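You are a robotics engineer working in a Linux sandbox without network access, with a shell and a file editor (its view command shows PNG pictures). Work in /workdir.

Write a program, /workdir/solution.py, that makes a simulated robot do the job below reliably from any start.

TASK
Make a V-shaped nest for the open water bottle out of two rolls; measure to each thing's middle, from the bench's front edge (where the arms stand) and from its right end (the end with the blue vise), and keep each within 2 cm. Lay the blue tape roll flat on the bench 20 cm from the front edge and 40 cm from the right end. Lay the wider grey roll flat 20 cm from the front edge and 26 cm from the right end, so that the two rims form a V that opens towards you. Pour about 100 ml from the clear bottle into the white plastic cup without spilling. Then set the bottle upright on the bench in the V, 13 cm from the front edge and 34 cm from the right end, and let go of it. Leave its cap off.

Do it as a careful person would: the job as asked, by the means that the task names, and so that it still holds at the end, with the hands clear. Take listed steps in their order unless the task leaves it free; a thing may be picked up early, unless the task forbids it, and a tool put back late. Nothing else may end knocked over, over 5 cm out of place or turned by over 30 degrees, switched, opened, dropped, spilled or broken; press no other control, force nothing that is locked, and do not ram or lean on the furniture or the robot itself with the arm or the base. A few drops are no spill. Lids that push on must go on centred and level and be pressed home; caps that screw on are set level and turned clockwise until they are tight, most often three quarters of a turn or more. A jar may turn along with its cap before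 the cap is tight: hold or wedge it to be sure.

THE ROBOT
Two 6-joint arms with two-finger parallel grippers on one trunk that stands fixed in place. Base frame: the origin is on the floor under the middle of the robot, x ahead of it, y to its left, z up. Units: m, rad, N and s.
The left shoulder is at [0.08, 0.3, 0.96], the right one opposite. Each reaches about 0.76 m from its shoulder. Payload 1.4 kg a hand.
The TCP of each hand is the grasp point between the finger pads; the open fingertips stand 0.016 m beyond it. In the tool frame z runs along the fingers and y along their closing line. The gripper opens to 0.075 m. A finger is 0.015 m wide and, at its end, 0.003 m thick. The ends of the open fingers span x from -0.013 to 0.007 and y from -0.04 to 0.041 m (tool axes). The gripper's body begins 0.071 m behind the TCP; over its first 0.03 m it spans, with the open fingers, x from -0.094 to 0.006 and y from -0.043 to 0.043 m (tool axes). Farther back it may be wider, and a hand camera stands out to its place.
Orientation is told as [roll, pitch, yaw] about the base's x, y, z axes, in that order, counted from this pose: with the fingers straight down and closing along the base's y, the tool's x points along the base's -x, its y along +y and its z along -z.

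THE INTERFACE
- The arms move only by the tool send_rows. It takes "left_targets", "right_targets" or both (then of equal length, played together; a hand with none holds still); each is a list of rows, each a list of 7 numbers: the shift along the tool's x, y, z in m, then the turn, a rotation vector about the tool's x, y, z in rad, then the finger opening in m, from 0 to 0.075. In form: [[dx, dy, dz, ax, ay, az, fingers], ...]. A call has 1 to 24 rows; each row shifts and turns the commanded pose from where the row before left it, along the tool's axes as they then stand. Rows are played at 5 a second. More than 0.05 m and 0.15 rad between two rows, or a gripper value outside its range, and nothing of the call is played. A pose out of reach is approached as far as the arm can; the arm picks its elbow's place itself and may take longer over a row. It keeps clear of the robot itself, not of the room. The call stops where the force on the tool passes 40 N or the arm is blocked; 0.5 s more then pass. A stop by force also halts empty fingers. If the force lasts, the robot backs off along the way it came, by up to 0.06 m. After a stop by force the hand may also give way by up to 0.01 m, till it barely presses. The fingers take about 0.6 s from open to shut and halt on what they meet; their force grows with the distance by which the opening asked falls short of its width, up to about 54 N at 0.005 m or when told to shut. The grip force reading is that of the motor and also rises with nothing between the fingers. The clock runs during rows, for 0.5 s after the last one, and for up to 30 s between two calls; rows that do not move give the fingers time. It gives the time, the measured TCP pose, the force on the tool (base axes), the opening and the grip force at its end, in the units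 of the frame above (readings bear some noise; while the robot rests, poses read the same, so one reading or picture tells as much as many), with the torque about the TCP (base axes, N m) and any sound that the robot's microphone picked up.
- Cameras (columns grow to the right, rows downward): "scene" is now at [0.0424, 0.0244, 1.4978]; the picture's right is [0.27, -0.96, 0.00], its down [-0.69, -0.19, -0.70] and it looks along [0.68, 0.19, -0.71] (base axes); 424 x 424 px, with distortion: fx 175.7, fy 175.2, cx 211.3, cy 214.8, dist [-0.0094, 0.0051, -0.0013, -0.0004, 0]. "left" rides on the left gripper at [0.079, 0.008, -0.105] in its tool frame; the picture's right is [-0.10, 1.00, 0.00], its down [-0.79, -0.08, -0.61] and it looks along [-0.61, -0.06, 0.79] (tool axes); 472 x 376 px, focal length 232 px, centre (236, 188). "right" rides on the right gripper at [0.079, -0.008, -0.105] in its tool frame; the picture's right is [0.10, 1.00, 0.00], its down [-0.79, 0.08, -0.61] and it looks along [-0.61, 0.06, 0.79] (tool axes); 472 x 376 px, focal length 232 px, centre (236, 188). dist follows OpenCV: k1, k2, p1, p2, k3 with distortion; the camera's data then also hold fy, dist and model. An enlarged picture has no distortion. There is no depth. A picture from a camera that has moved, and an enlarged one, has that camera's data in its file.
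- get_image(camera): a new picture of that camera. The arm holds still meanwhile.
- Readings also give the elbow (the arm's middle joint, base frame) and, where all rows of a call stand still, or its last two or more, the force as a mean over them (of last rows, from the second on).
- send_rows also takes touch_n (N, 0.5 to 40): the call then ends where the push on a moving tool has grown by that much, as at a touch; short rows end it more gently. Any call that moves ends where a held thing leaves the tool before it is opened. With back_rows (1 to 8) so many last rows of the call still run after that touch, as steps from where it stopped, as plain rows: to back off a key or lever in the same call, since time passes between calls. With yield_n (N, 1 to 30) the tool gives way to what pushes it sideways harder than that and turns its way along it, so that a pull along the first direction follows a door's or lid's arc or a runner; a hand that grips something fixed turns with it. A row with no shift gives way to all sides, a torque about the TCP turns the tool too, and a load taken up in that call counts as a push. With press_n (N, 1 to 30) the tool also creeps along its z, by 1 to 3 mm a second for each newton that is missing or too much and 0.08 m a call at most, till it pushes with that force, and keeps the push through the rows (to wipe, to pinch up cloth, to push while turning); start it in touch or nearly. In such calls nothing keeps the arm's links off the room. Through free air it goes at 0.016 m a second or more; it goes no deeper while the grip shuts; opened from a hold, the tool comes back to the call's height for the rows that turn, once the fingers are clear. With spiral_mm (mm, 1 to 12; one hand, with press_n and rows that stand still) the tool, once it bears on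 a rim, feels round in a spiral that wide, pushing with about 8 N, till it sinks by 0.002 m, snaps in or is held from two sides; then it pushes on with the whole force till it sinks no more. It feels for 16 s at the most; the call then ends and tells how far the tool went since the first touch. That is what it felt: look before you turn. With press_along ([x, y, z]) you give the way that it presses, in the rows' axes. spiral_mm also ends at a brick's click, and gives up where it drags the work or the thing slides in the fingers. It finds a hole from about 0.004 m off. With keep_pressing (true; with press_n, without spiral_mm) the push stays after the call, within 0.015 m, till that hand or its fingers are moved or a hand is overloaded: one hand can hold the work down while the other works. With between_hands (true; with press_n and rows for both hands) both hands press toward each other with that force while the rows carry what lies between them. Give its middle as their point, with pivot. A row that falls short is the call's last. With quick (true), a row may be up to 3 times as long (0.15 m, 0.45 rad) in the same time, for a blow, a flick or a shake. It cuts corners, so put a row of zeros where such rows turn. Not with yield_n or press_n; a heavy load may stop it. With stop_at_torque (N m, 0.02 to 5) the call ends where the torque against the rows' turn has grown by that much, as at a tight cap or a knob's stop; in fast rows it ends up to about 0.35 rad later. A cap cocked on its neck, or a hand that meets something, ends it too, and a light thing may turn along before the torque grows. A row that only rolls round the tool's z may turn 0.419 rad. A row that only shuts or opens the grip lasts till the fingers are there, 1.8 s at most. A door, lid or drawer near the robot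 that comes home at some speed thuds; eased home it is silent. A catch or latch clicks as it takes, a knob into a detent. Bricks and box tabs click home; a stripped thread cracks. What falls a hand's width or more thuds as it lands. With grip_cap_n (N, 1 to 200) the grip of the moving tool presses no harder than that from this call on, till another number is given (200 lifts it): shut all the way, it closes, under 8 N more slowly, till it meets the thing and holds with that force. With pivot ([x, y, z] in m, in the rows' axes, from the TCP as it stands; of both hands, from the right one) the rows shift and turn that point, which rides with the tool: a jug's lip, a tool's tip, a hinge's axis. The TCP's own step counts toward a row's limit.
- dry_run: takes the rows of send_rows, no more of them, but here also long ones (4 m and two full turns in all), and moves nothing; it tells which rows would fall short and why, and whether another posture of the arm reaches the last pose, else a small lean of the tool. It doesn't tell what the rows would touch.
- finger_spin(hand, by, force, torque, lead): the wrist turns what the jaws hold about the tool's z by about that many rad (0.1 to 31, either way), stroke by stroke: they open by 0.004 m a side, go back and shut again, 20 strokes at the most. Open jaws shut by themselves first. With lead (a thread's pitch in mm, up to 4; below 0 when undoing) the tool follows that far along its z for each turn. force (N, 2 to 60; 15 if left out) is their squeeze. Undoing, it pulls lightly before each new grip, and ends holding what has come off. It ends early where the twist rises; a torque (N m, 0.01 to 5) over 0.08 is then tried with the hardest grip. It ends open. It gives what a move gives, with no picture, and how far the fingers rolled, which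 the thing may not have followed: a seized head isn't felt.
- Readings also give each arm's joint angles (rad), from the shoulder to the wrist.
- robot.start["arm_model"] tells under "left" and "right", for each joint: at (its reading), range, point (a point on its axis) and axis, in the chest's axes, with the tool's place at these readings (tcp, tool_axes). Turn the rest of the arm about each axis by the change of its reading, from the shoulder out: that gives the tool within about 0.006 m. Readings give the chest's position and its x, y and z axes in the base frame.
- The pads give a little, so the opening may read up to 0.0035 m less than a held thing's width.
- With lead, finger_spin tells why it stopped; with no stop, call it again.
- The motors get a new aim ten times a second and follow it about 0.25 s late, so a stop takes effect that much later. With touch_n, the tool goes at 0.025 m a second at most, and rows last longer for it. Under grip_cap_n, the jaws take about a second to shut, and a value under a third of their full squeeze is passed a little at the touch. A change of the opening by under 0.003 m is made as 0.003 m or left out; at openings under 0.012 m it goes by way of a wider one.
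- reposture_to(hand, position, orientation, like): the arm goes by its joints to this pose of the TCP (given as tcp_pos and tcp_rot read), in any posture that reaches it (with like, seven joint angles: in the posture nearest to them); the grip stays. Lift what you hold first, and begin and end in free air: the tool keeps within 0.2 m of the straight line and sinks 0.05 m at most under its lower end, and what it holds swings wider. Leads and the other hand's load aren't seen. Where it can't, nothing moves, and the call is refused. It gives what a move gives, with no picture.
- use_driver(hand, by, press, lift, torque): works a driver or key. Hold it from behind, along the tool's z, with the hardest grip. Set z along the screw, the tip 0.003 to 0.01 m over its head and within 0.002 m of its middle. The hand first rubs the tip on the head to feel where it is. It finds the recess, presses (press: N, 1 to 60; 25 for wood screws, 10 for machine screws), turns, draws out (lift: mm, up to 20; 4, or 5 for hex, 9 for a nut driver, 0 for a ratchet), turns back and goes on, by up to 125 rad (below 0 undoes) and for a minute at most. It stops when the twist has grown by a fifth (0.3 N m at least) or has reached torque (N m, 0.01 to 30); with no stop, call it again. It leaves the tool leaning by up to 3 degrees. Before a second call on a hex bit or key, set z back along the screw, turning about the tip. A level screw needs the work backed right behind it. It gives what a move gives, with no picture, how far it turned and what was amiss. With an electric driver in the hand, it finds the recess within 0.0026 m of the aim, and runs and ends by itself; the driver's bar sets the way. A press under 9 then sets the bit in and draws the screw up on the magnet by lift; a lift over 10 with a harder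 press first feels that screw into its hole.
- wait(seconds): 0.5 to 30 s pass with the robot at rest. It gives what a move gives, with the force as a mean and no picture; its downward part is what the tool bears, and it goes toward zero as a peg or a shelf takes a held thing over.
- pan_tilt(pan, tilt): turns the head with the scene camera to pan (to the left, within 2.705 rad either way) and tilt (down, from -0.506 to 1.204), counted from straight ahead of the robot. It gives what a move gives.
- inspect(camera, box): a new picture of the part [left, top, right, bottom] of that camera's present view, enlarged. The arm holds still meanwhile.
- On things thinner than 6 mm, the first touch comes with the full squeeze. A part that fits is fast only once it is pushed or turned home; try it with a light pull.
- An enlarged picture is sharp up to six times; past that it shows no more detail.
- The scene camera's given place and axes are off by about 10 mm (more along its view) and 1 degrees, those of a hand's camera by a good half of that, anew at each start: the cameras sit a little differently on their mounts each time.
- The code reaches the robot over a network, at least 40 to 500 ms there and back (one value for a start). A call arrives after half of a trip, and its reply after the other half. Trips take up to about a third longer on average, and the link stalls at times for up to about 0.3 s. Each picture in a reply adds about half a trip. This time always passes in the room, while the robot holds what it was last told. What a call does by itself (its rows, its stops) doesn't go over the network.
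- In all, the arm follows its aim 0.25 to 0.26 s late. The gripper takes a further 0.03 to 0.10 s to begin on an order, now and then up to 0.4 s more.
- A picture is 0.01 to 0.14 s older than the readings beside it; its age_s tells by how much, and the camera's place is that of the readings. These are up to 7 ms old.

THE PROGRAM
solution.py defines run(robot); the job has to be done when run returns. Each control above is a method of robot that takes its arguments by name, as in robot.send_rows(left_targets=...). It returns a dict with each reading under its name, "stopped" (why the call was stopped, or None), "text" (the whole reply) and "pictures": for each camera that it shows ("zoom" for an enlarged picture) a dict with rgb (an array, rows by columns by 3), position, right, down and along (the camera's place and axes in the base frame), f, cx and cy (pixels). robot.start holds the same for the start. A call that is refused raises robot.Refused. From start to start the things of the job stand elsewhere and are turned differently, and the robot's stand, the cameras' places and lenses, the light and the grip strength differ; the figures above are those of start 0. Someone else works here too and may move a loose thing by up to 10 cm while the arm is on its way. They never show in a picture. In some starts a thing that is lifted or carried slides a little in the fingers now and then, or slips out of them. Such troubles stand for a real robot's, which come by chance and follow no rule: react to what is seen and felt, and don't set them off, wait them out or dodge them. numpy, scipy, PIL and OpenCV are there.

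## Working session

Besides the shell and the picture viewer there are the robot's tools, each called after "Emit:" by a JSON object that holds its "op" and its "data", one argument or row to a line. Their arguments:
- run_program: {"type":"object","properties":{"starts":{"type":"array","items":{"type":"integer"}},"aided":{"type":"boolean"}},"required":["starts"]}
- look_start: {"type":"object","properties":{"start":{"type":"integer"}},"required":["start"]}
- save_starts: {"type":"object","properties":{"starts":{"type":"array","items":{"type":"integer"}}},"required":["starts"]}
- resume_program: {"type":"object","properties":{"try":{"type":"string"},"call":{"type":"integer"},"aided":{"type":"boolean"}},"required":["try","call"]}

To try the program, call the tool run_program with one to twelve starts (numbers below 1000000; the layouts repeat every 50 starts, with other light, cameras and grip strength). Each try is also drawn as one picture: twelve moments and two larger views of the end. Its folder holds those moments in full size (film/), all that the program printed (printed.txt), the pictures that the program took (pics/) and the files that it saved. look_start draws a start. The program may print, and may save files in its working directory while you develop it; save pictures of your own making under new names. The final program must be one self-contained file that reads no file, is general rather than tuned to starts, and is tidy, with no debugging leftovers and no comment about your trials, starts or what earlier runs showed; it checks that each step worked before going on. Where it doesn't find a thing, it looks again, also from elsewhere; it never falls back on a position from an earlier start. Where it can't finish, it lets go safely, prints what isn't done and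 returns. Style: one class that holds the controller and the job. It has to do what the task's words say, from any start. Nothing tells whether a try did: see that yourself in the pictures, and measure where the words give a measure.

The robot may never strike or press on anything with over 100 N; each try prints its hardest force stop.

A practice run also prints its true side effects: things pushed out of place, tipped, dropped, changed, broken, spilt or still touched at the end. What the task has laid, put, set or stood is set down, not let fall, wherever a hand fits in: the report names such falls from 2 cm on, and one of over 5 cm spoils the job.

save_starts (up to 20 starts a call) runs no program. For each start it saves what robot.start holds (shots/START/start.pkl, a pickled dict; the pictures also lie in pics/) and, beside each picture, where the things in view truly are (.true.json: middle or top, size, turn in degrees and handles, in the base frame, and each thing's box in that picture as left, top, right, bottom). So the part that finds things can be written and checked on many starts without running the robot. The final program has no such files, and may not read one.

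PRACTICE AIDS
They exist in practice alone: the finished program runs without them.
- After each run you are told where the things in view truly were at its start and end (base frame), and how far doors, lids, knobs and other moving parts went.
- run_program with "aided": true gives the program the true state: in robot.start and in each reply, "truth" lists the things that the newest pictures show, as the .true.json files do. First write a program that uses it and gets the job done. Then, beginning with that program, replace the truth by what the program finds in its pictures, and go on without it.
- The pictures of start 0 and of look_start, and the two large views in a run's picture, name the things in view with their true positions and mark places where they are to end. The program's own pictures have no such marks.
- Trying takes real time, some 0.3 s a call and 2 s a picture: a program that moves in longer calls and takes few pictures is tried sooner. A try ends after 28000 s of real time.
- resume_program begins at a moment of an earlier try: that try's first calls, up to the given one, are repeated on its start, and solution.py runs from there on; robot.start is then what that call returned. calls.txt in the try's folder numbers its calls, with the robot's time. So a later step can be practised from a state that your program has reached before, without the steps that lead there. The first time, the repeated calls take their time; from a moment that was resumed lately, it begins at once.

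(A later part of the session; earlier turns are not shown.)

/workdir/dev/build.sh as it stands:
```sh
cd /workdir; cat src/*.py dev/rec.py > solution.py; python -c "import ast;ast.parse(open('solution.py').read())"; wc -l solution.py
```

Emit:
{"op": "run_program", "data": {
  "starts": [284041,379995,402005,975898,518090,55794,214947,728132,630669,341774,623214,229922],
  "aided": false
}}

```text
start 284041: the program ran to its end; ended at 822 s after 474 calls; force stops 0; side effects: none; picture: runs/026_start284041/film.png
truly, at the start (base frame, m): painter's tape roll middle [0.617, 0.256, 0.878], turned -179.0 degrees; main bench top top [0.55, 0.3, 0.86], turned -90.0 degrees; edge banding roll middle [0.593, -0.242, 0.871], turned -1.0 degrees; water bottle middle [0.512, 0.056, 0.966], turned -19.0 degrees; empty mixing cup middle [0.615, 0.088, 0.903], turned -12.0 degrees; oak flooring sample middle [0.55, 0.47, 0.871], turned -90.0 degrees; lid middle [0.65, 0.36, 0.866], turned -90.0 degrees; main bench middle drawer middle [0.601, 0.3, 0.719], slid to 0.0 (shut 0.0, open 0.36); main bench right drawer middle [0.601, -0.127, 0.719], slid to 0.0 (shut 0.0, open 0.36); moisture meter middle [0.72, -0.307, 0.874], turned -90.0 degrees; moisture meter button middle [0.72, -0.265, 0.893], slid to -0.0 (shut 0.0, open 0.004); oak filler block middle [0.74, 0.36, 0.88], turned -90.0 degrees; right cleat screw middle [0.74, 0.52, 0.913], slid to 0.0 (shut 0.0, open 0.02); sample drawer front middle [0.55, 0.7, 0.873], turned -90.0 degrees; hanging cleat middle [0.74, 0.58, 0.879], turned -90.0 degrees
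truly, at the end (base frame, m): painter's tape roll middle [0.622, -0.01, 0.878], turned 155.0 degrees; main bench top top [0.55, 0.3, 0.86], turned -90.0 degrees; edge banding roll middle [0.623, -0.147, 0.871], turned 8.0 degrees; water bottle middle [0.545, -0.068, 0.966], turned -24.0 degrees; empty mixing cup middle [0.615, 0.088, 0.903], turned -12.0 degrees
truly, parts that move: main bench middle drawer slides from 0 (shut) to 360 (open) mm: 0 at the start, 0 to 0 on the way, 0 at the end; main bench right drawer slides from 0 (shut) to 360 (open) mm: 0 at the start, 0 to 0 on the way, 0 at the end; moisture meter button slides from 0 (shut) to 4 (open) mm: -0 at the start, -0 to -0 on the way, -0 at the end; right cleat screw slides from 0 (shut) to 20 (open) mm: 0 at the start, 0 to 0 on the way, 0 at the end
Poured about 100 ml.
The tape is 9 mm from its mark.
The grey is 8 mm from its mark.
The bottle is 10 mm from its mark.
The job is done.

start 379995: the program ran to its end; ended at 837 s after 516 calls; force stops 0; side effects: none; picture: runs/026_start379995/film.png
truly, at the start (base frame, m): painter's tape roll middle [0.62, 0.27, 0.878], turned -90.0 degrees; main bench top top [0.55, 0.35, 0.86], turned -90.0 degrees; edge banding roll middle [0.562, -0.174, 0.871], turned -169.0 degrees; water bottle middle [0.476, 0.117, 0.966], turned -164.0 degrees; empty mixing cup middle [0.643, 0.091, 0.903], turned -164.0 degrees; oak flooring sample middle [0.55, 0.52, 0.871], turned -90.0 degrees; main bench middle drawer middle [0.601, 0.35, 0.719], slid to 0.0 (shut 0.0, open 0.36); lid middle [0.65, 0.41, 0.866], turned -90.0 degrees; moisture meter middle [0.72, -0.257, 0.874], turned -90.0 degrees; moisture meter button middle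 [0.72, -0.215, 0.893], slid to -0.0 (shut 0.0, open 0.004); main bench right drawer middle [0.601, -0.077, 0.719], slid to 0.0 (shut 0.0, open 0.36); oak filler block middle [0.74, 0.41, 0.88], turned -90.0 degrees
truly, at the end (base frame, m): painter's tape roll middle [0.62, 0.04, 0.878], turned -112.0 degrees; main bench top top [0.55, 0.35, 0.86], turned -90.0 degrees; edge banding roll middle [0.623, -0.096, 0.871], turned -163.0 degrees; water bottle middle [0.541, -0.017, 0.966], turned -171.0 degrees; empty mixing cup middle [0.663, 0.123, 0.903], turned -169.0 degrees
truly, parts that move: main bench middle drawer slides from 0 (shut) to 360 (open) mm: 0 at the start, 0 to 0 on the way, 0 at the end; moisture meter button slides from 0 (shut) to 4 (open) mm: -0 at the start, -0 to -0 on the way, -0 at the end; main bench right drawer slides from 0 (shut) to 360 (open) mm: 0 at the start, 0 to 0 on the way, 0 at the end; light tester voltage dial turns from 0 (shut) to 60 (open) degrees: 0 at the start, 0 to 0 on the way, 0 at the end
Poured about 98 ml.
The tape is 9 mm from its mark.
The grey is 7 mm from its mark.
The bottle is 12 mm from its mark.
The job is done.

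start 402005: the program ran to its end; ended at 765 s after 480 calls; force stops 0; side effects: none; picture: runs/026_start402005/film.png
truly, at the start (base frame, m): painter's tape roll middle [0.57, 0.27, 0.878], turned -90.0 degrees; main bench top top [0.5, 0.35, 0.86], turned -90.0 degrees; edge banding roll middle [0.548, -0.249, 0.871], turned 1.0 degrees; water bottle middle [0.461, 0.111, 0.966], turned -176.0 degrees; empty mixing cup middle [0.599, 0.111, 0.903], turned -99.0 degrees; lid middle [0.6, 0.41, 0.866], turned -90.0 degrees; main bench middle drawer middle [0.551, 0.35, 0.719], slid to 0.0 (shut 0.0, open 0.36); oak flooring sample middle [0.5, 0.52, 0.871], turned -90.0 degrees; moisture meter middle [0.67, -0.257, 0.874], turned -90.0 degrees; moisture meter button middle [0.67, -0.215, 0.893], slid to -0.0 (shut 0.0, open 0.004); oak filler block middle [0.69, 0.41, 0.88], turned -90.0 degrees; main bench right drawer middle [0.551, -0.077, 0.719], slid to 0.0 (shut 0.0, open 0.36); brass knob middle [0.79, 0.44, 0.875], turned -90.0 degrees; hanging cleat middle [0.69, 0.63, 0.879], turned -90.0 degrees
truly, at the end (base frame, m): painter's tape roll middle [0.58, 0.048, 0.878], turned -112.0 degrees; main bench top top [0.5, 0.35, 0.86], turned -90.0 degrees; edge banding roll middle [0.576, -0.094, 0.871], turned 16.0 degrees; water bottle middle [0.496, -0.011, 0.966], turned 174.0 degrees; empty mixing cup middle [0.609, 0.146, 0.903], turned -98.0 degrees
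truly, parts that move: main bench middle drawer slides from 0 (shut) to 360 (open) mm: 0 at the start, 0 to 0 on the way, 0 at the end; moisture meter button slides from 0 (shut) to 4 (open) mm: -0 at the start, -0 to -0 on the way, -0 at the end; main bench right drawer slides from 0 (shut) to 360 (open) mm: 0 at the start, 0 to 0 on the way, 0 at the end
Poured about 98 ml.
The tape is 9 mm from its mark.
The grey is 7 mm from its mark.
The bottle is 5 mm from its mark.
The job is done.

start 975898: the program ran to its end; ended at 746 s after 460 calls; force stops 0; side effects: none; picture: runs/026_start975898/film.png
truly, at the start (base frame, m): painter's tape roll middle [0.62, 0.27, 0.878], turned -90.0 degrees; main bench top top [0.55, 0.35, 0.86], turned -90.0 degrees; edge banding roll middle [0.571, -0.208, 0.871], turned 91.0 degrees; water bottle middle [0.494, 0.036, 0.966], turned -63.0 degrees; empty mixing cup middle [0.65, 0.12, 0.903], turned 23.0 degrees; main bench middle drawer middle [0.601, 0.35, 0.719], slid to 0.0 (shut 0.0, open 0.36); oak flooring sample middle [0.55, 0.52, 0.871], turned -90.0 degrees; lid middle [0.65, 0.41, 0.866], turned -90.0 degrees; moisture meter middle [0.72, -0.257, 0.874], turned -90.0 degrees; moisture meter button middle [0.72, -0.215, 0.893], slid to -0.0 (shut 0.0, open 0.004); main bench right drawer middle [0.601, -0.077, 0.719], slid to 0.0 (shut 0.0, open 0.36); oak filler block middle [0.74, 0.41, 0.88], turned -90.0 degrees
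truly, at the end (base frame, m): painter's tape roll middle [0.624, 0.044, 0.878], turned -111.0 degrees; main bench top top [0.55, 0.35, 0.86], turned -90.0 degrees; edge banding roll middle [0.626, -0.095, 0.871], turned 100.0 degrees; water bottle middle [0.541, -0.014, 0.966], turned -64.0 degrees; empty mixing cup middle [0.66, 0.148, 0.903], turned 25.0 degrees
truly, parts that move: main bench middle drawer slides from 0 (shut) to 360 (open) mm: 0 at the start, 0 to 0 on the way, 0 at the end; moisture meter button slides from 0 (shut) to 4 (open) mm: -0 at the start, -0 to -0 on the way, -0 at the end; main bench right drawer slides from 0 (shut) to 360 (open) mm: 0 at the start, 0 to 0 on the way, 0 at the end
Starting over with the cup: the tape is not where it was.
Poured about 103 ml.
The tape is 6 mm from its mark.
The grey is 8 mm from its mark.
The bottle is 10 mm from its mark.
The job is done.

start 518090: the program ran to its end; ended at 908 s after 500 calls; force stops 0; side effects: none; picture: runs/026_start518090/film.png
truly, at the start (base frame, m): painter's tape roll middle [0.67, 0.22, 0.878], turned -90.0 degrees; main bench top top [0.6, 0.3, 0.86], turned -90.0 degrees; edge banding roll middle [0.629, -0.273, 0.871], turned 7.0 degrees; water bottle middle [0.538, 0.181, 0.966], turned -6.0 degrees; empty mixing cup middle [0.665, 0.085, 0.903], turned -104.0 degrees; oak flooring sample middle [0.6, 0.47, 0.871], turned -90.0 degrees; main bench middle drawer middle [0.651, 0.3, 0.719], slid to 0.0 (shut 0.0, open 0.36); lid middle [0.7, 0.36, 0.866], turned -90.0 degrees; main bench right drawer middle [0.651, -0.127, 0.719], slid to 0.0 (shut 0.0, open 0.36); moisture meter middle [0.77, -0.307, 0.874], turned -90.0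 degrees; oak filler block middle [0.79, 0.36, 0.88], turned -90.0 degrees; sample drawer front middle [0.6, 0.7, 0.873], turned -90.0 degrees
truly, at the end (base frame, m): painter's tape roll middle [0.676, -0.004, 0.878], turned -108.0 degrees; main bench top top [0.6, 0.3, 0.86], turned -90.0 degrees; edge banding roll middle [0.675, -0.148, 0.871], turned 19.0 degrees; water bottle middle [0.591, -0.06, 0.966], turned -24.0 degrees; empty mixing cup middle [0.667, 0.1, 0.903], turned -106.0 degrees
truly, parts that move: main bench middle drawer slides from 0 (shut) to 360 (open) mm: 0 at the start, 0 to 0 on the way, 0 at the end; main bench right drawer slides from 0 (shut) to 360 (open) mm: 0 at the start, 0 to 0 on the way, 0 at the end; moisture meter button slides from 0 (shut) to 4 (open) mm: -0 at the start, -0 to -0 on the way, -0 at the end; right cleat screw slides from 0 (shut) to 20 (open) mm: 0 at the start, 0 to 0 on the way, 0 at the end; left cleat screw slides from 0 (shut) to 20 (open) mm: 0 at the start, 0 to 0 on the way, 0 at the end
Starting over with the tape: the bottle is not where it was.
Poured about 101 ml.
The tape is 6 mm from its mark.
The grey is 9 mm from its mark.
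The bottle is 9 mm from its mark.
The job is done.

start 55794: the program ran to its end; ended at 882 s after 505 calls; force stops 0; side effects: none; picture: runs/026_start55794/film.png
truly, at the start (base frame, m): painter's tape roll middle [0.577, 0.299, 0.878], turned 170.0 degrees; main bench top top [0.5, 0.35, 0.86], turned -90.0 degrees; edge banding roll middle [0.543, -0.253, 0.871], turned -177.0 degrees; water bottle middle [0.433, 0.203, 0.966], turned -94.0 degrees; empty mixing cup middle [0.58, 0.124, 0.903], turned 180.0 degrees; main bench middle drawer middle [0.551, 0.35, 0.719], slid to 0.0 (shut 0.0, open 0.36); oak flooring sample middle [0.5, 0.52, 0.871], turned -90.0 degrees; moisture meter middle [0.67, -0.257, 0.874], turned -90.0 degrees; main bench right drawer middle [0.551, -0.077, 0.719], slid to 0.0 (shut 0.0, open 0.36); oak filler block middle [0.69, 0.41, 0.88], turned -90.0 degrees; brass knob middle [0.79, 0.44, 0.875], turned -90.0 degrees; hanging cleat middle [0.69, 0.63, 0.879], turned -90.0 degrees
truly, at the end (base frame, m): painter's tape roll middle [0.579, 0.05, 0.878], turned 144.0 degrees; main bench top top [0.5, 0.35, 0.86], turned -90.0 degrees; edge banding roll middle [0.571, -0.093, 0.871], turned -155.0 degrees; water bottle middle [0.496, -0.009, 0.966], turned -111.0 degrees; empty mixing cup middle [0.582, 0.157, 0.903], turned -180.0 degrees
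truly, parts that move: main bench middle drawer slides from 0 (shut) to 360 (open) mm: 0 at the start, 0 to 0 on the way, 0 at the end; main bench right drawer slides from 0 (shut) to 360 (open) mm: 0 at the start, 0 to 0 on the way, 0 at the end; moisture meter button slides from 0 (shut) to 4 (open) mm: -0 at the start, -0 to -0 on the way, -0 at the end
Starting over with the bottle: the grey is not where it was.
Poured about 101 ml.
The tape is 8 mm from its mark.
The grey is 3 mm from its mark.
The bottle is 5 mm from its mark.
The job is done.

start 214947: the program ran to its end; ended at 952 s after 509 calls; force stops 0; side effects: none; picture: runs/026_start214947/film.png
truly, at the start (base frame, m): painter's tape roll middle [0.587, 0.279, 0.878], turned 88.0 degrees; main bench top top [0.5, 0.35, 0.86], turned -90.0 degrees; edge banding roll middle [0.547, -0.24, 0.871], turned 93.0 degrees; water bottle middle [0.442, 0.279, 0.966], turned 46.0 degrees; empty mixing cup middle [0.599, 0.129, 0.903], turned -70.0 degrees; moisture meter middle [0.67, -0.257, 0.874], turned -90.0 degrees; moisture meter button middle [0.67, -0.215, 0.893], slid to -0.0 (shut 0.0, open 0.004); main bench right drawer middle [0.551, -0.077, 0.719], slid to 0.0 (shut 0.0, open 0.36); main bench middle drawer middle [0.551, 0.35, 0.719], slid to 0.0 (shut 0.0, open 0.36); oak flooring sample middle [0.5, 0.52, 0.871], turned -90.0 degrees; lid middle [0.6, 0.41, 0.866], turned -90.0 degrees; oak filler block middle [0.69, 0.41, 0.88], turned -90.0 degrees
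truly, at the end (base frame, m): painter's tape roll middle [0.574, 0.048, 0.878], turned 59.0 degrees; main bench top top [0.5, 0.35, 0.86], turned -90.0 degrees; edge banding roll middle [0.578, -0.097, 0.871], turned 111.0 degrees; water bottle middle [0.494, -0.013, 0.966], turned 10.0 degrees; empty mixing cup middle [0.608, 0.143, 0.903], turned -65.0 degrees
truly, parts that move: moisture meter button slides from 0 (shut) to 4 (open) mm: -0 at the start, -0 to -0 on the way, -0 at the end; main bench right drawer slides from 0 (shut) to 360 (open) mm: 0 at the start, 0 to 0 on the way, 0 at the end; main bench middle drawer slides from 0 (shut) to 360 (open) mm: 0 at the start, 0 to 0 on the way, 0 at the end; right cleat screw slides from 0 (shut) to 20 (open) mm: 0 at the start, 0 to 0 on the way, 0 at the end; left cleat screw slides from 0 (shut) to 20 (open) mm: 0 at the start, 0 to 0 on the way, 0 at the end
Poured about 97 ml.
The tape is 4 mm from its mark.
The grey is 10 mm from its mark.
The bottle is 7 mm from its mark.
The job is done.

start 728132: the program ran to its end; ended at 700 s after 458 calls; force stops 0; side effects: none; picture: runs/026_start728132/film.png
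truly, at the start (base frame, m): painter's tape roll middle [0.584, 0.28, 0.878], turned -2.0 degrees; main bench top top [0.5, 0.35, 0.86], turned -90.0 degrees; edge banding roll middle [0.551, -0.243, 0.871], turned -87.0 degrees; water bottle middle [0.448, 0.286, 0.966], turned 16.0 degrees; empty mixing cup middle [0.56, 0.1, 0.903], turned -59.0 degrees; moisture meter middle [0.67, -0.257, 0.874], turned -90.0 degrees; moisture meter button middle [0.67, -0.215, 0.893], slid to -0.0 (shut 0.0, open 0.004); main bench right drawer middle [0.551, -0.077, 0.719], slid to 0.0 (shut 0.0, open 0.36); main bench middle drawer middle [0.551, 0.35, 0.719], slid to 0.0 (shut 0.0, open 0.36); oak flooring sample middle [0.5, 0.52, 0.871], turned -90.0 degrees; lid middle [0.6, 0.41, 0.866], turned -90.0 degrees; oak filler block middle [0.69, 0.41, 0.88], turned -90.0 degrees
truly, at the end (base frame, m): painter's tape roll middle [0.58, 0.036, 0.878], turned -23.0 degrees; main bench top top [0.5, 0.35, 0.86], turned -90.0 degrees; edge banding roll middle [0.573, -0.1, 0.871], turned -71.0 degrees; water bottle middle [0.499, -0.013, 0.966], turned -18.0 degrees; empty mixing cup middle [0.552, 0.137, 0.903], turned -56.0 degrees
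truly, parts that move: moisture meter button slides from 0 (shut) to 4 (open) mm: -0 at the start, -0 to -0 on the way, -0 at the end; main bench right drawer slides from 0 (shut) to 360 (open) mm: 0 at the start, 0 to 0 on the way, 0 at the end; main bench middle drawer slides from 0 (shut) to 360 (open) mm: 0 at the start, 0 to 0 on the way, 0 at the end; right cleat screw slides from 0 (shut) to 20 (open) mm: 0 at the start, 0 to 0 on the way, 0 at the end; left cleat screw slides from 0 (shut) to 20 (open) mm: 0 at the start, 0 to 0 on the way, 0 at the end
Poured about 109 ml.
The tape is 16 mm from its mark.
The grey is 11 mm from its mark.
The bottle is 4 mm from its mark.
The job is done.

start 630669: the program ran to its end; ended at 704 s after 480 calls; force stops 0; side effects: none; picture: runs/026_start630669/film.png
truly, at the start (base frame, m): painter's tape roll middle [0.57, 0.27, 0.878], turned -90.0 degrees; main bench top top [0.5, 0.35, 0.86], turned -90.0 degrees; edge banding roll middle [0.513, -0.231, 0.871], turned -97.0 degrees; water bottle middle [0.453, 0.141, 0.966], turned -137.0 degrees; empty mixing cup middle [0.605, 0.089, 0.903], turned 5.0 degrees; lid middle [0.6, 0.41, 0.866], turned -90.0 degrees; main bench middle drawer middle [0.551, 0.35, 0.719], slid to 0.0 (shut 0.0, open 0.36); oak flooring sample middle [0.5, 0.52, 0.871], turned -90.0 degrees; moisture meter middle [0.67, -0.257, 0.874], turned -90.0 degrees; oak filler block middle [0.69, 0.41, 0.88], turned -90.0 degrees; main bench right drawer middle [0.551, -0.077, 0.719], slid to 0.0 (shut 0.0, open 0.36); right cleat screw middle [0.69, 0.57, 0.913], slid to 0.0 (shut 0.0, open 0.02); brass knob middle [0.79, 0.44, 0.875], turned -90.0 degrees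; hanging cleat middle [0.69, 0.63, 0.879], turned -90.0 degrees
truly, at the end (base frame, m): painter's tape roll middle [0.565, 0.044, 0.878], turned -112.0 degrees; main bench top top [0.5, 0.35, 0.86], turned -90.0 degrees; edge banding roll middle [0.577, -0.098, 0.871], turned -83.0 degrees; water bottle middle [0.489, -0.017, 0.966], turned -142.0 degrees; empty mixing cup middle [0.631, 0.118, 0.903], turned 1.0 degrees
truly, parts that move: main bench middle drawer slides from 0 (shut) to 360 (open) mm: 0 at the start, 0 to 0 on the way, 0 at the end; main bench right drawer slides from 0 (shut) to 360 (open) mm: 0 at the start, 0 to 0 on the way, 0 at the end; right cleat screw slides from 0 (shut) to 20 (open) mm: 0 at the start, 0 to 0 on the way, 0 at the end; moisture meter button slides from 0 (shut) to 4 (open) mm: -0 at the start, -0 to -0 on the way, -0 at the end; left cleat screw slides from 0 (shut) to 20 (open) mm: 0 at the start, 0 to 0 on the way, 0 at the end
Poured about 110 ml.
The tape is 7 mm from its mark.
The grey is 11 mm from its mark.
The bottle is 13 mm from its mark.
The job is done.

start 341774: the program ran to its end; ended at 1411 s after 779 calls; force stops 0; side effects: none; picture: runs/026_start341774/film.png
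truly, at the start (base frame, m): painter's tape roll middle [0.67, 0.27, 0.878], turned -90.0 degrees; main bench top top [0.6, 0.35, 0.86], turned -90.0 degrees; edge banding roll middle [0.629, -0.183, 0.871], turned -103.0 degrees; water bottle middle [0.545, 0.057, 0.966], turned -169.0 degrees; empty mixing cup middle [0.66, 0.126, 0.903], turned 137.0 degrees; oak flooring sample middle [0.6, 0.52, 0.871], turned -90.0 degrees; main bench middle drawer middle [0.651, 0.35, 0.719], slid to 0.0 (shut 0.0, open 0.36); lid middle [0.7, 0.41, 0.866], turned -90.0 degrees; main bench right drawer middle [0.651, -0.077, 0.719], slid to 0.0 (shut 0.0, open 0.36); moisture meter middle [0.77, -0.257, 0.874], turned -90.0 degrees; oak filler block middle [0.79, 0.41, 0.88], turned -90.0 degrees
truly, at the end (base frame, m): painter's tape roll middle [0.679, 0.046, 0.878], turned -96.0 degrees; main bench top top [0.6, 0.35, 0.86], turned -90.0 degrees; edge banding roll middle [0.675, -0.096, 0.871], turned -98.0 degrees; water bottle middle [0.601, -0.016, 0.966], turned -165.0 degrees; empty mixing cup middle [0.653, 0.149, 0.903], turned 139.0 degrees
truly, parts that move: main bench middle drawer slides from 0 (shut) to 360 (open) mm: 0 at the start, 0 to 0 on the way, 0 at the end; main bench right drawer slides from 0 (shut) to 360 (open) mm: 0 at the start, 0 to 0 on the way, 0 at the end; moisture meter button slides from 0 (shut) to 4 (open) mm: -0 at the start, -0 to -0 on the way, -0 at the end; right cleat screw slides from 0 (shut) to 20 (open) mm: 0 at the start, 0 to 0 on the way, 0 at the end; main bench left drawer slides from 0 (shut) to 360 (open) mm: 0 at the start, 0 to 0 on the way, 0 at the end; left cleat screw slides from 0 (shut) to 20 (open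) mm: 0 at the start, 0 to 0 on the way, 0 at the end
Starting over with the bottle: stopped in row 2 (right hand): the held thing left the tool; the commanded pose is now the measured one.
Starting over with the tape: stopped in row 5 (left hand): the held thing left the tool; the commanded pose is now the measured one.
Poured about 99 ml.
The tape is 10 mm from its mark.
The grey is 8 mm from its mark.
The bottle is 7 mm from its mark.
The job is done.

start 623214: the program ran to its end; ended at 1693 s after 867 calls; force stops 0; side effects: none; picture: runs/026_start623214/film.png
truly, at the start (base frame, m): painter's tape roll middle [0.62, 0.22, 0.878], turned -90.0 degrees; edge banding roll middle [0.597, -0.254, 0.871], turned -100.0 degrees; water bottle middle [0.484, 0.145, 0.966], turned -72.0 degrees; empty mixing cup middle [0.668, 0.059, 0.903], turned -159.0 degrees; oak flooring sample middle [0.55, 0.47, 0.871], turned -90.0 degrees; lid middle [0.65, 0.36, 0.866], turned -90.0 degrees; main bench middle drawer middle [0.601, 0.3, 0.719], slid to 0.0 (shut 0.0, open 0.36); main bench right drawer middle [0.601, -0.127, 0.719], slid to 0.0 (shut 0.0, open 0.36); moisture meter middle [0.72, -0.307, 0.874], turned -90.0 degrees; moisture meter button middle [0.72, -0.265, 0.893], slid to -0.0 (shut 0.0, open 0.004); oak filler block middle [0.74, 0.36, 0.88], turned -90.0 degrees; sample drawer front middle [0.55, 0.7, 0.873], turned -90.0 degrees; hanging cleat middle [0.74, 0.58, 0.879], turned -90.0 degrees
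truly, at the end (base frame, m): painter's tape roll middle [0.62, 0.002, 0.878], turned -112.0 degrees; main bench top top [0.55, 0.3, 0.86], turned -90.0 degrees; edge banding roll middle [0.625, -0.147, 0.871], turned -88.0 degrees; water bottle middle [0.546, -0.06, 0.966], turned -84.0 degrees; empty mixing cup middle [0.692, 0.085, 0.903], turned -161.0 degrees
truly, parts that move: main bench middle drawer slides from 0 (shut) to 360 (open) mm: 0 at the start, 0 to 0 on the way, 0 at the end; main bench right drawer slides from 0 (shut) to 360 (open) mm: 0 at the start, 0 to 0 on the way, 0 at the end; moisture meter button slides from 0 (shut) to 4 (open) mm: -0 at the start, -0 to -0 on the way, -0 at the end; right cleat screw slides from 0 (shut) to 20 (open) mm: 0 at the start, 0 to 0 on the way, 0 at the end; left cleat screw slides from 0 (shut) to 20 (open) mm: 0 at the start, 0 to 0 on the way, 0 at the end; light tester voltage dial turns from 0 (shut) to 60 (open) degrees: 0 at the start, 0 to 0 on the way, 0 at the end
Starting over with the bottle: stopped in row 7 (left hand): the arm was blocked; the commanded pose is now the measured one.
Starting over with the bottle: stopped in row 2 (left hand): the arm was blocked; the commanded pose is now the measured one.
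Starting over with the bottle: stopped in row 2 (left hand): the arm was blocked; the commanded pose is now the measured one.
Starting over with the bottle: stopped in row 3 (left hand): the arm was blocked; the commanded pose is now the measured one.
Starting over with the bottle: stopped in row 6 (left hand): the arm was blocked; the commanded pose is now the measured one.
Starting over with the bottle: stopped in row 2 (left hand): the arm was blocked; the commanded pose is now the measured one.
Starting over with the bottle: stopped in row 7 (left hand): the arm was blocked; the commanded pose is now the measured one.
Poured about 101 ml.
The tape is 4 mm from its mark.
The grey is 8 mm from its mark.
The bottle is 4 mm from its mark.
The job is done.

start 229922: the program ran to its end; ended at 840 s after 549 calls; force stops 0; side effects: none; picture: runs/026_start229922/film.png
truly, at the start (base frame, m): painter's tape roll middle [0.632, 0.328, 0.878], turned -86.0 degrees; main bench top top [0.55, 0.4, 0.86], turned -90.0 degrees; edge banding roll middle [0.583, -0.108, 0.871], turned 6.0 degrees; water bottle middle [0.456, 0.197, 0.966], turned 102.0 degrees; empty mixing cup middle [0.626, 0.171, 0.903], turned 106.0 degrees; main bench middle drawer middle [0.601, 0.4, 0.719], slid to 0.0 (shut 0.0, open 0.36); lid middle [0.65, 0.46, 0.866], turned -90.0 degrees; oak flooring sample middle [0.55, 0.57, 0.871], turned -90.0 degrees; moisture meter middle [0.72, -0.207, 0.874], turned -90.0 degrees; moisture meter button middle [0.72, -0.165, 0.893], slid to -0.0 (shut 0.0, open 0.004); oak filler block middle [0.74, 0.46, 0.88], turned -90.0 degrees; main bench right drawer middle [0.601, -0.027, 0.719], slid to 0.0 (shut 0.0, open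 0.36)
truly, at the end (base frame, m): painter's tape roll middle [0.615, 0.093, 0.878], turned -110.0 degrees; main bench top top [0.55, 0.4, 0.86], turned -90.0 degrees; edge banding roll middle [0.627, -0.046, 0.871], turned 9.0 degrees; water bottle middle [0.542, 0.032, 0.966], turned 73.0 degrees; empty mixing cup middle [0.683, 0.163, 0.903], turned 106.0 degrees
truly, parts that move: main bench middle drawer slides from 0 (shut) to 360 (open) mm: 0 at the start, 0 to 0 on the way, 0 at the end; moisture meter button slides from 0 (shut) to 4 (open) mm: -0 at the start, -0 to -0 on the way, -0 at the end; main bench right drawer slides from 0 (shut) to 360 (open) mm: 0 at the start, 0 to 0 on the way, 0 at the end; right cleat screw slides from 0 (shut) to 20 (open) mm: 0 at the start, 0 to 0 on the way, 0 at the end; left cleat screw slides from 0 (shut) to 20 (open) mm: 0 at the start, 0 to 0 on the way, 0 at the end; hinge plate screw slides from 0 (shut) to 14 (open) mm: 14 at the start, 14 to 14 on the way, 14 at the end
Starting over with the cup: the cup is not where it was.
Starting over with the bottle: the bottle has slid in the grip or is caught.
Starting over with the grey: stopped in row 2 (right hand): the held thing left the tool; the commanded pose is now the measured one.
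Poured about 111 ml.
The tape is 9 mm from its mark.
The grey is 9 mm from its mark.
The bottle is 11 mm from its mark.
The job is done.
```

```bash
cd /workdir; python - <<'E'
import numpy as np
D={284041:((.55,.3),(.622,-.01),(.623,-.147),(.545,-.068),(.615,.088),(.615,.088)),
379995:((.55,.35),(.62,.04),(.623,-.096),(.541,-.017),(.643,.091),(.663,.123)),
402005:((.5,.35),(.58,.048),(.576,-.094),(.496,-.011),(.599,.111),(.609,.146)),
975898:((.55,.35),(.624,.044),(.626,-.095),(.541,-.014),(.65,.12),(.66,.148)),
518090:((.6,.3),(.676,-.004),(.675,-.148),(.591,-.06),(.665,.085),(.667,.1)),
55794:((.5,.35),(.579,.05),(.571,-.093),(.496,-.009),(.58,.124),(.582,.157)),
214947:((.5,.35),(.574,.048),(.578,-.097),(.494,-.013),(.599,.129),(.608,.143)),
728132:((.5,.35),(.58,.036),(.573,-.1),(.499,-.013),(.56,.1),(.552,.137)),
630669:((.5,.35),(.565,.044),(.577,-.098),(.489,-.017),(.605,.089),(.631,.118)),
341774:((.6,.35),(.679,.046),(.675,-.096),(.601,-.016),(.66,.126),(.653,.149)),
623214:((.55,.3),(.62,.002),(.625,-.147),(.546,-.06),(.668,.059),(.692,.085)),
229922:((.55,.4),(.615,.093),(.627,-.046),(.542,.032),(.626,.171),(.683,.163))}
for s,v in D.items():
    t,a,b,c,c0,c1=map(np.array,v); n=lambda x:round(1e3*np.linalg.norm(x))
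    print(s,'tape',n(a-t-(.072,-.3)),'grey',n(b-t-(.072,-.44)),'bottle',n(c-t-(.002,-.36)),'cup moved',n(c1-c0))
E
ls runs/026_start623214; ls runs/026_start623214/pics | head -5; ls runs/026_start623214/pics | wc -l; ls runs/026_start623214/pics | grep zoom | tail -4
```

```text
284041 tape 10 grey 7 bottle 11 cup moved 0
379995 tape 10 grey 6 bottle 13 cup moved 38
402005 tape 8 grey 6 bottle 6 cup moved 36
975898 tape 6 grey 6 bottle 12 cup moved 30
518090 tape 6 grey 9 bottle 11 cup moved 15
55794 tape 7 grey 3 bottle 6 cup moved 33
214947 tape 3 grey 9 bottle 9 cup moved 17
728132 tape 16 grey 10 bottle 4 cup moved 38
630669 tape 9 grey 9 bottle 15 cup moved 39
341774 tape 8 grey 7 bottle 6 cup moved 24
623214 tape 3 grey 8 bottle 6 cup moved 35
229922 tape 10 grey 8 bottle 13 cup moved 58
calls.txt
film
film.png
pics
printed.txt
solution.py
000_left.json
000_left.png
000_right.json
000_right.png
000_scene.json
484
896_zoom.json
896_zoom.png
904_zoom.json
904_zoom.png
```

View /workdir/runs/026_start623214/film.png

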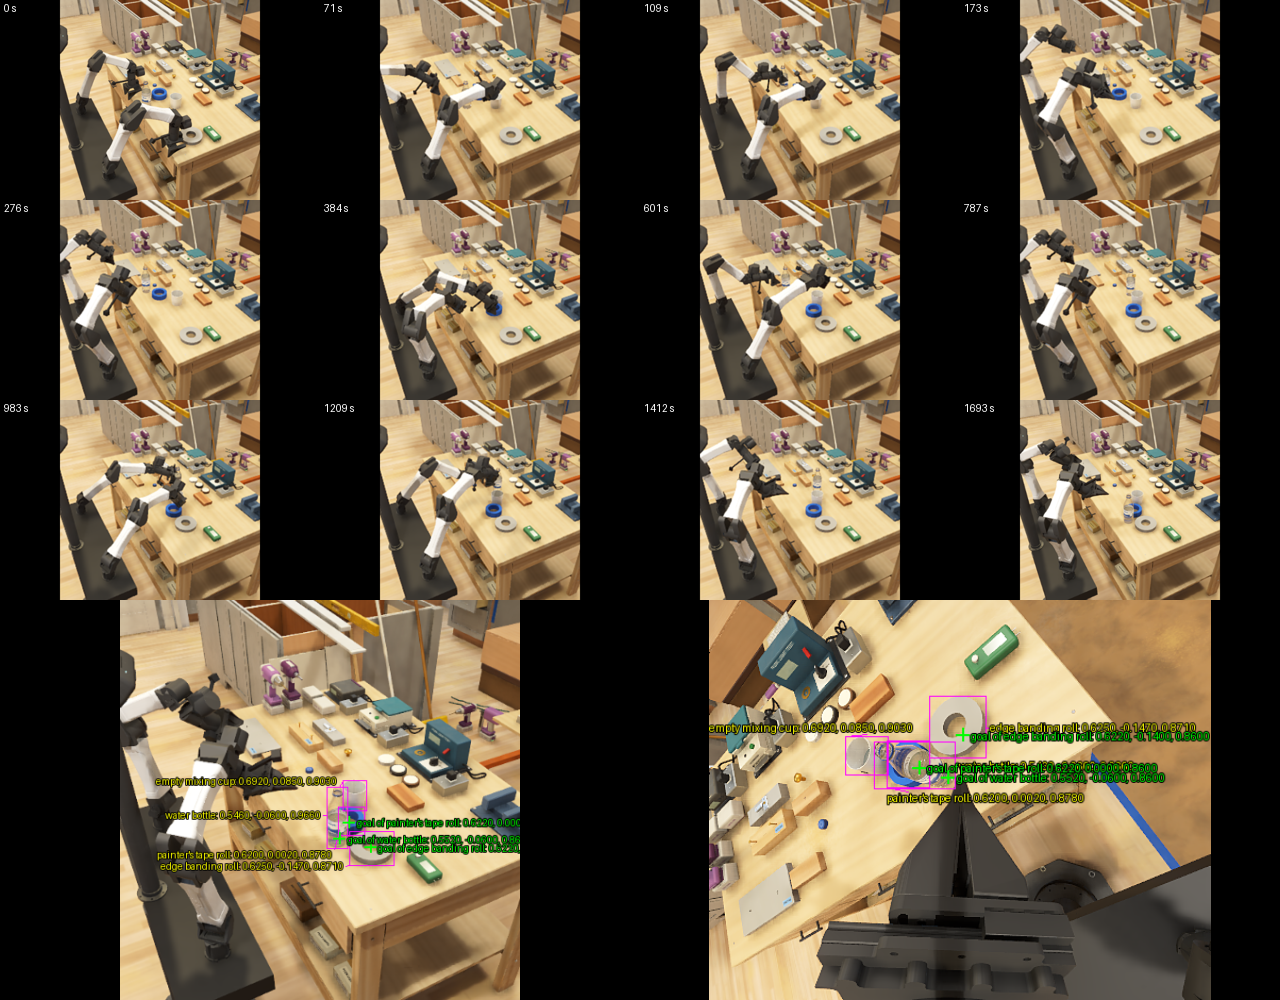

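```bash
cd /workdir; export PYTHONPATH=dev:$PYTHONPATH; cat > dev/t52.py <<'E'
# the last gauge picture of each try of a final-build run
import glob,sys,cv2,numpy as np,os
ims=[]
for d in sorted(glob.glob('runs/%s_start*'%sys.argv[1]),key=os.path.getmtime):
    z=[int(os.path.basename(f).split('_')[0]) for f in glob.glob(d+'/pics/*_zoom.png')]; s=set(z)
    k=max([i for i in z if i-1 in s and i-2 in s] or [max(z)])
    im=np.ascontiguousarray(cv2.imread(d+'/pics/%03d_zoom.png'%k)[::-1,::-1]); cv2.putText(im,d.split('start')[1]+':%d'%k,(4,20),0,.7,(0,0,255),2); ims.append(im)
ims+=[ims[0]*0]*(-len(ims)%4)
M=np.vstack([np.hstack(ims[i:i+4]) for i in range(0,len(ims),4)]); cv2.imwrite('/tmp/a.png',cv2.resize(M,None,fx=.75,fy=.75,interpolation=cv2.INTER_AREA))
E
python dev/t52.py 026; sed -n 1,3p runs/026_start623214/calls.txt; grep -c . runs/026_start623214/calls.txt; grep -v -E "send_rows$|get_image|inspect" runs/026_start623214/calls.txt | awk '{printf "%s:%s:%s ",$1,$2,substr($4,1,4)}' | cut -c1-1500
```

```text
1 1.7 s send_rows
2 4.1 s send_rows
3 6.2 s send_rows
867
337:645.9:repo 387:755.5:repo 438:868.9:repo 504:1005.3:repo 554:1114.6:repo 606:1227.5:repo 621:1257.0:repo 665:1349.3:repo 727:1475.4:wait 730:1479.9:wait 733:1484.3:wait 736:1488.8:wait 739:1493.0:wait 742:1497.3:wait 745:1501.5:wait 748:1505.8:wait 751:1510.0:wait 754:1514.4:wait 756:1517.4:wait 758:1520.4:wait 760:1523.4:wait 762:1526.3:wait 764:1529.3:wait 767:1533.6:wait 769:1536.6:wait 771:1539.6:wait 774:1543.9:wait 776:1546.9:wait 778:1549.9:wait 780:1552.8:wait 782:1555.8:wait 785:1560.1:wait 787:1563.1:wait 789:1566.2:wait 791:1569.1:wait 
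```

View /tmp/a.png

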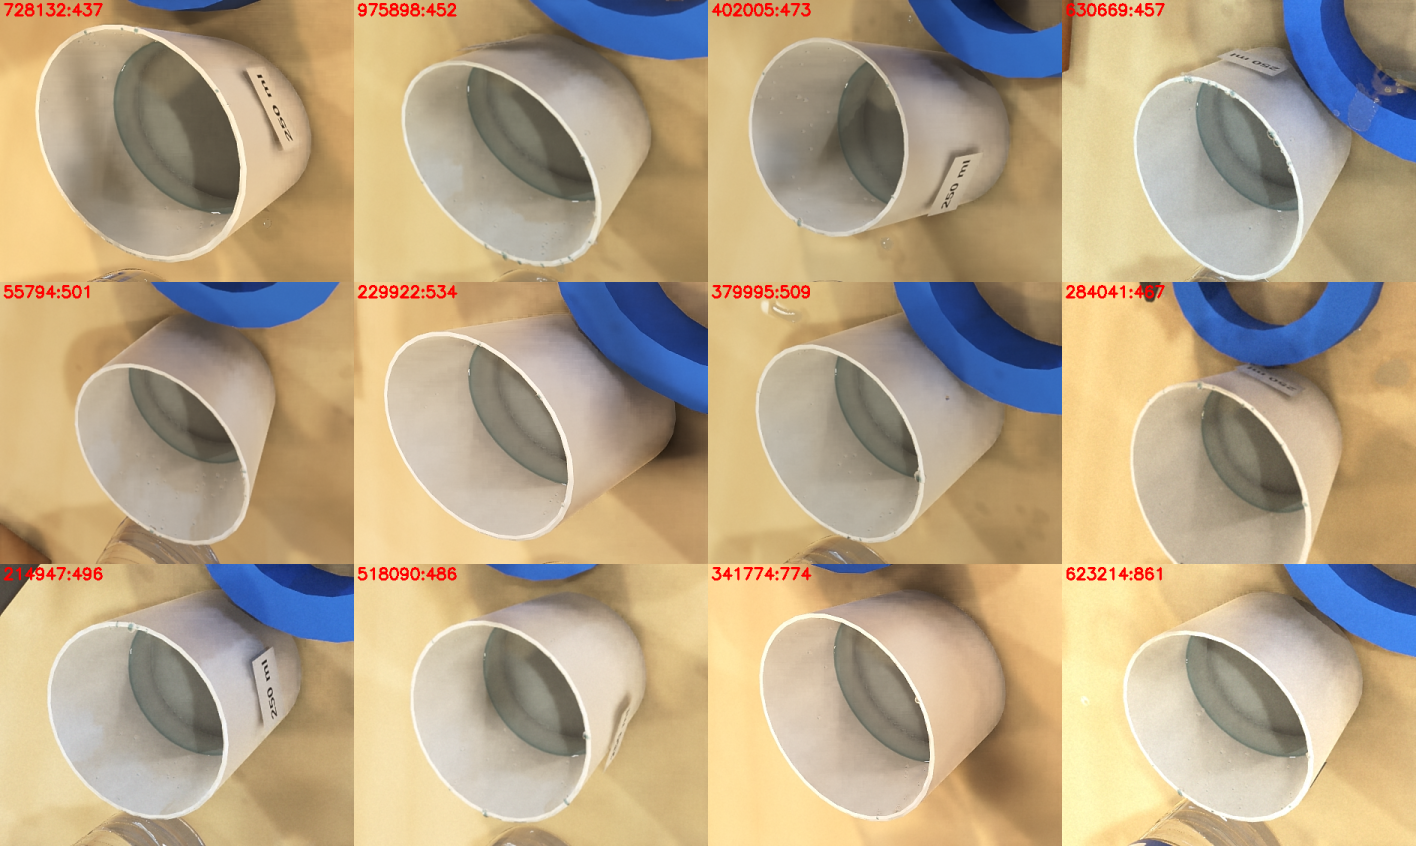

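```bash
cd /workdir; cat > dev/t53.py <<'E'
# all gauge pictures of one try
import glob,sys,cv2,numpy as np,os
d=glob.glob('runs/%s_start%s'%tuple(sys.argv[1].split(':')))[0]
z=sorted(int(os.path.basename(f).split('_')[0]) for f in glob.glob(d+'/pics/*_zoom.png')); s=set(z)
k=max(i for i in z if i-1 in s and i-2 in s); z=[i for i in z if i<=k-2][-int(sys.argv[2]):]
ims=[]
for k in z:
    im=np.ascontiguousarray(cv2.imread(d+'/pics/%03d_zoom.png'%k)[::-1,::-1]); cv2.putText(im,'%d'%k,(4,24),0,.9,(0,0,255),2); ims.append(im)
ims+=[ims[0]*0]*(-len(ims)%5)
M=np.vstack([np.hstack(ims[i:i+5]) for i in range(0,len(ims),5)]); cv2.imwrite('/tmp/a.png',cv2.resize(M,None,fx=.6,fy=.6,interpolation=cv2.INTER_AREA))
E
python dev/t53.py 026:630669 20
```

```text
(no output)
```

View /tmp/a.png

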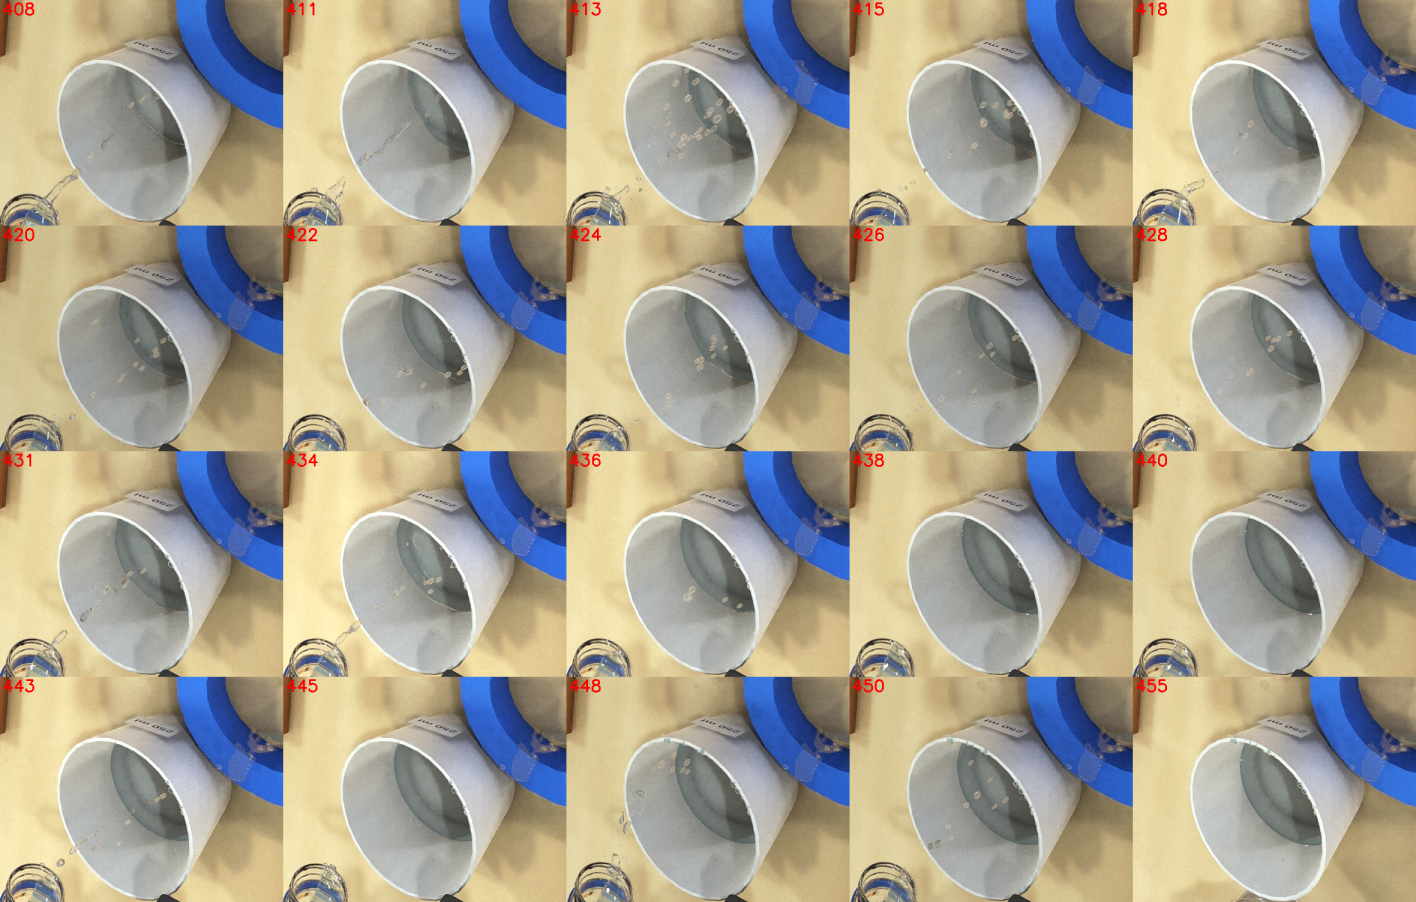

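```bash
cd /workdir; cp solution.py dev/final_v6.py; cp -r src dev/src_v6; sh dev/build.sh
```

```text
1596 solution.py
```

Emit:
{"op": "run_program", "data": {
  "starts": [623214],
  "aided": true
}}

```text
start 623214: the program ran to its end; ended at 826 s after 459 calls; force stops 0; side effects: none; picture: runs/027_start623214/film.png
truly, at the start (base frame, m): painter's tape roll middle [0.62, 0.22, 0.878], turned -90.0 degrees; edge banding roll middle [0.597, -0.254, 0.871], turned -100.0 degrees; water bottle middle [0.484, 0.145, 0.966], turned -72.0 degrees; empty mixing cup middle [0.668, 0.059, 0.903], turned -159.0 degrees; oak flooring sample middle [0.55, 0.47, 0.871], turned -90.0 degrees; lid middle [0.65, 0.36, 0.866], turned -90.0 degrees; main bench middle drawer middle [0.601, 0.3, 0.719], slid to 0.0 (shut 0.0, open 0.36); main bench right drawer middle [0.601, -0.127, 0.719], slid to 0.0 (shut 0.0, open 0.36); moisture meter middle [0.72, -0.307, 0.874], turned -90.0 degrees; moisture meter button middle [0.72, -0.265, 0.893], slid to -0.0 (shut 0.0, open 0.004); oak filler block middle [0.74, 0.36, 0.88], turned -90.0 degrees; sample drawer front middle [0.55, 0.7, 0.873], turned -90.0 degrees; hanging cleat middle [0.74, 0.58, 0.879], turned -90.0 degrees
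truly, at the end (base frame, m): painter's tape roll middle [0.625, -0.002, 0.878], turned -110.0 degrees; main bench top top [0.55, 0.3, 0.86], turned -90.0 degrees; edge banding roll middle [0.624, -0.145, 0.871], turned -89.0 degrees; water bottle middle [0.55, -0.064, 0.966], turned -82.0 degrees; empty mixing cup middle [0.687, 0.087, 0.903], turned -165.0 degrees
truly, parts that move: main bench middle drawer slides from 0 (shut) to 360 (open) mm: 0 at the start, 0 to 0 on the way, 0 at the end; main bench right drawer slides from 0 (shut) to 360 (open) mm: 0 at the start, 0 to 0 on the way, 0 at the end; moisture meter button slides from 0 (shut) to 4 (open) mm: -0 at the start, -0 to -0 on the way, -0 at the end; right cleat screw slides from 0 (shut) to 20 (open) mm: 0 at the start, 0 to 0 on the way, 0 at the end; left cleat screw slides from 0 (shut) to 20 (open) mm: 0 at the start, 0 to 0 on the way, 0 at the end
Poured about 102 ml.
The tape is 4 mm from its mark.
The grey is 6 mm from its mark.
The bottle is 4 mm from its mark.
The job is done.
```

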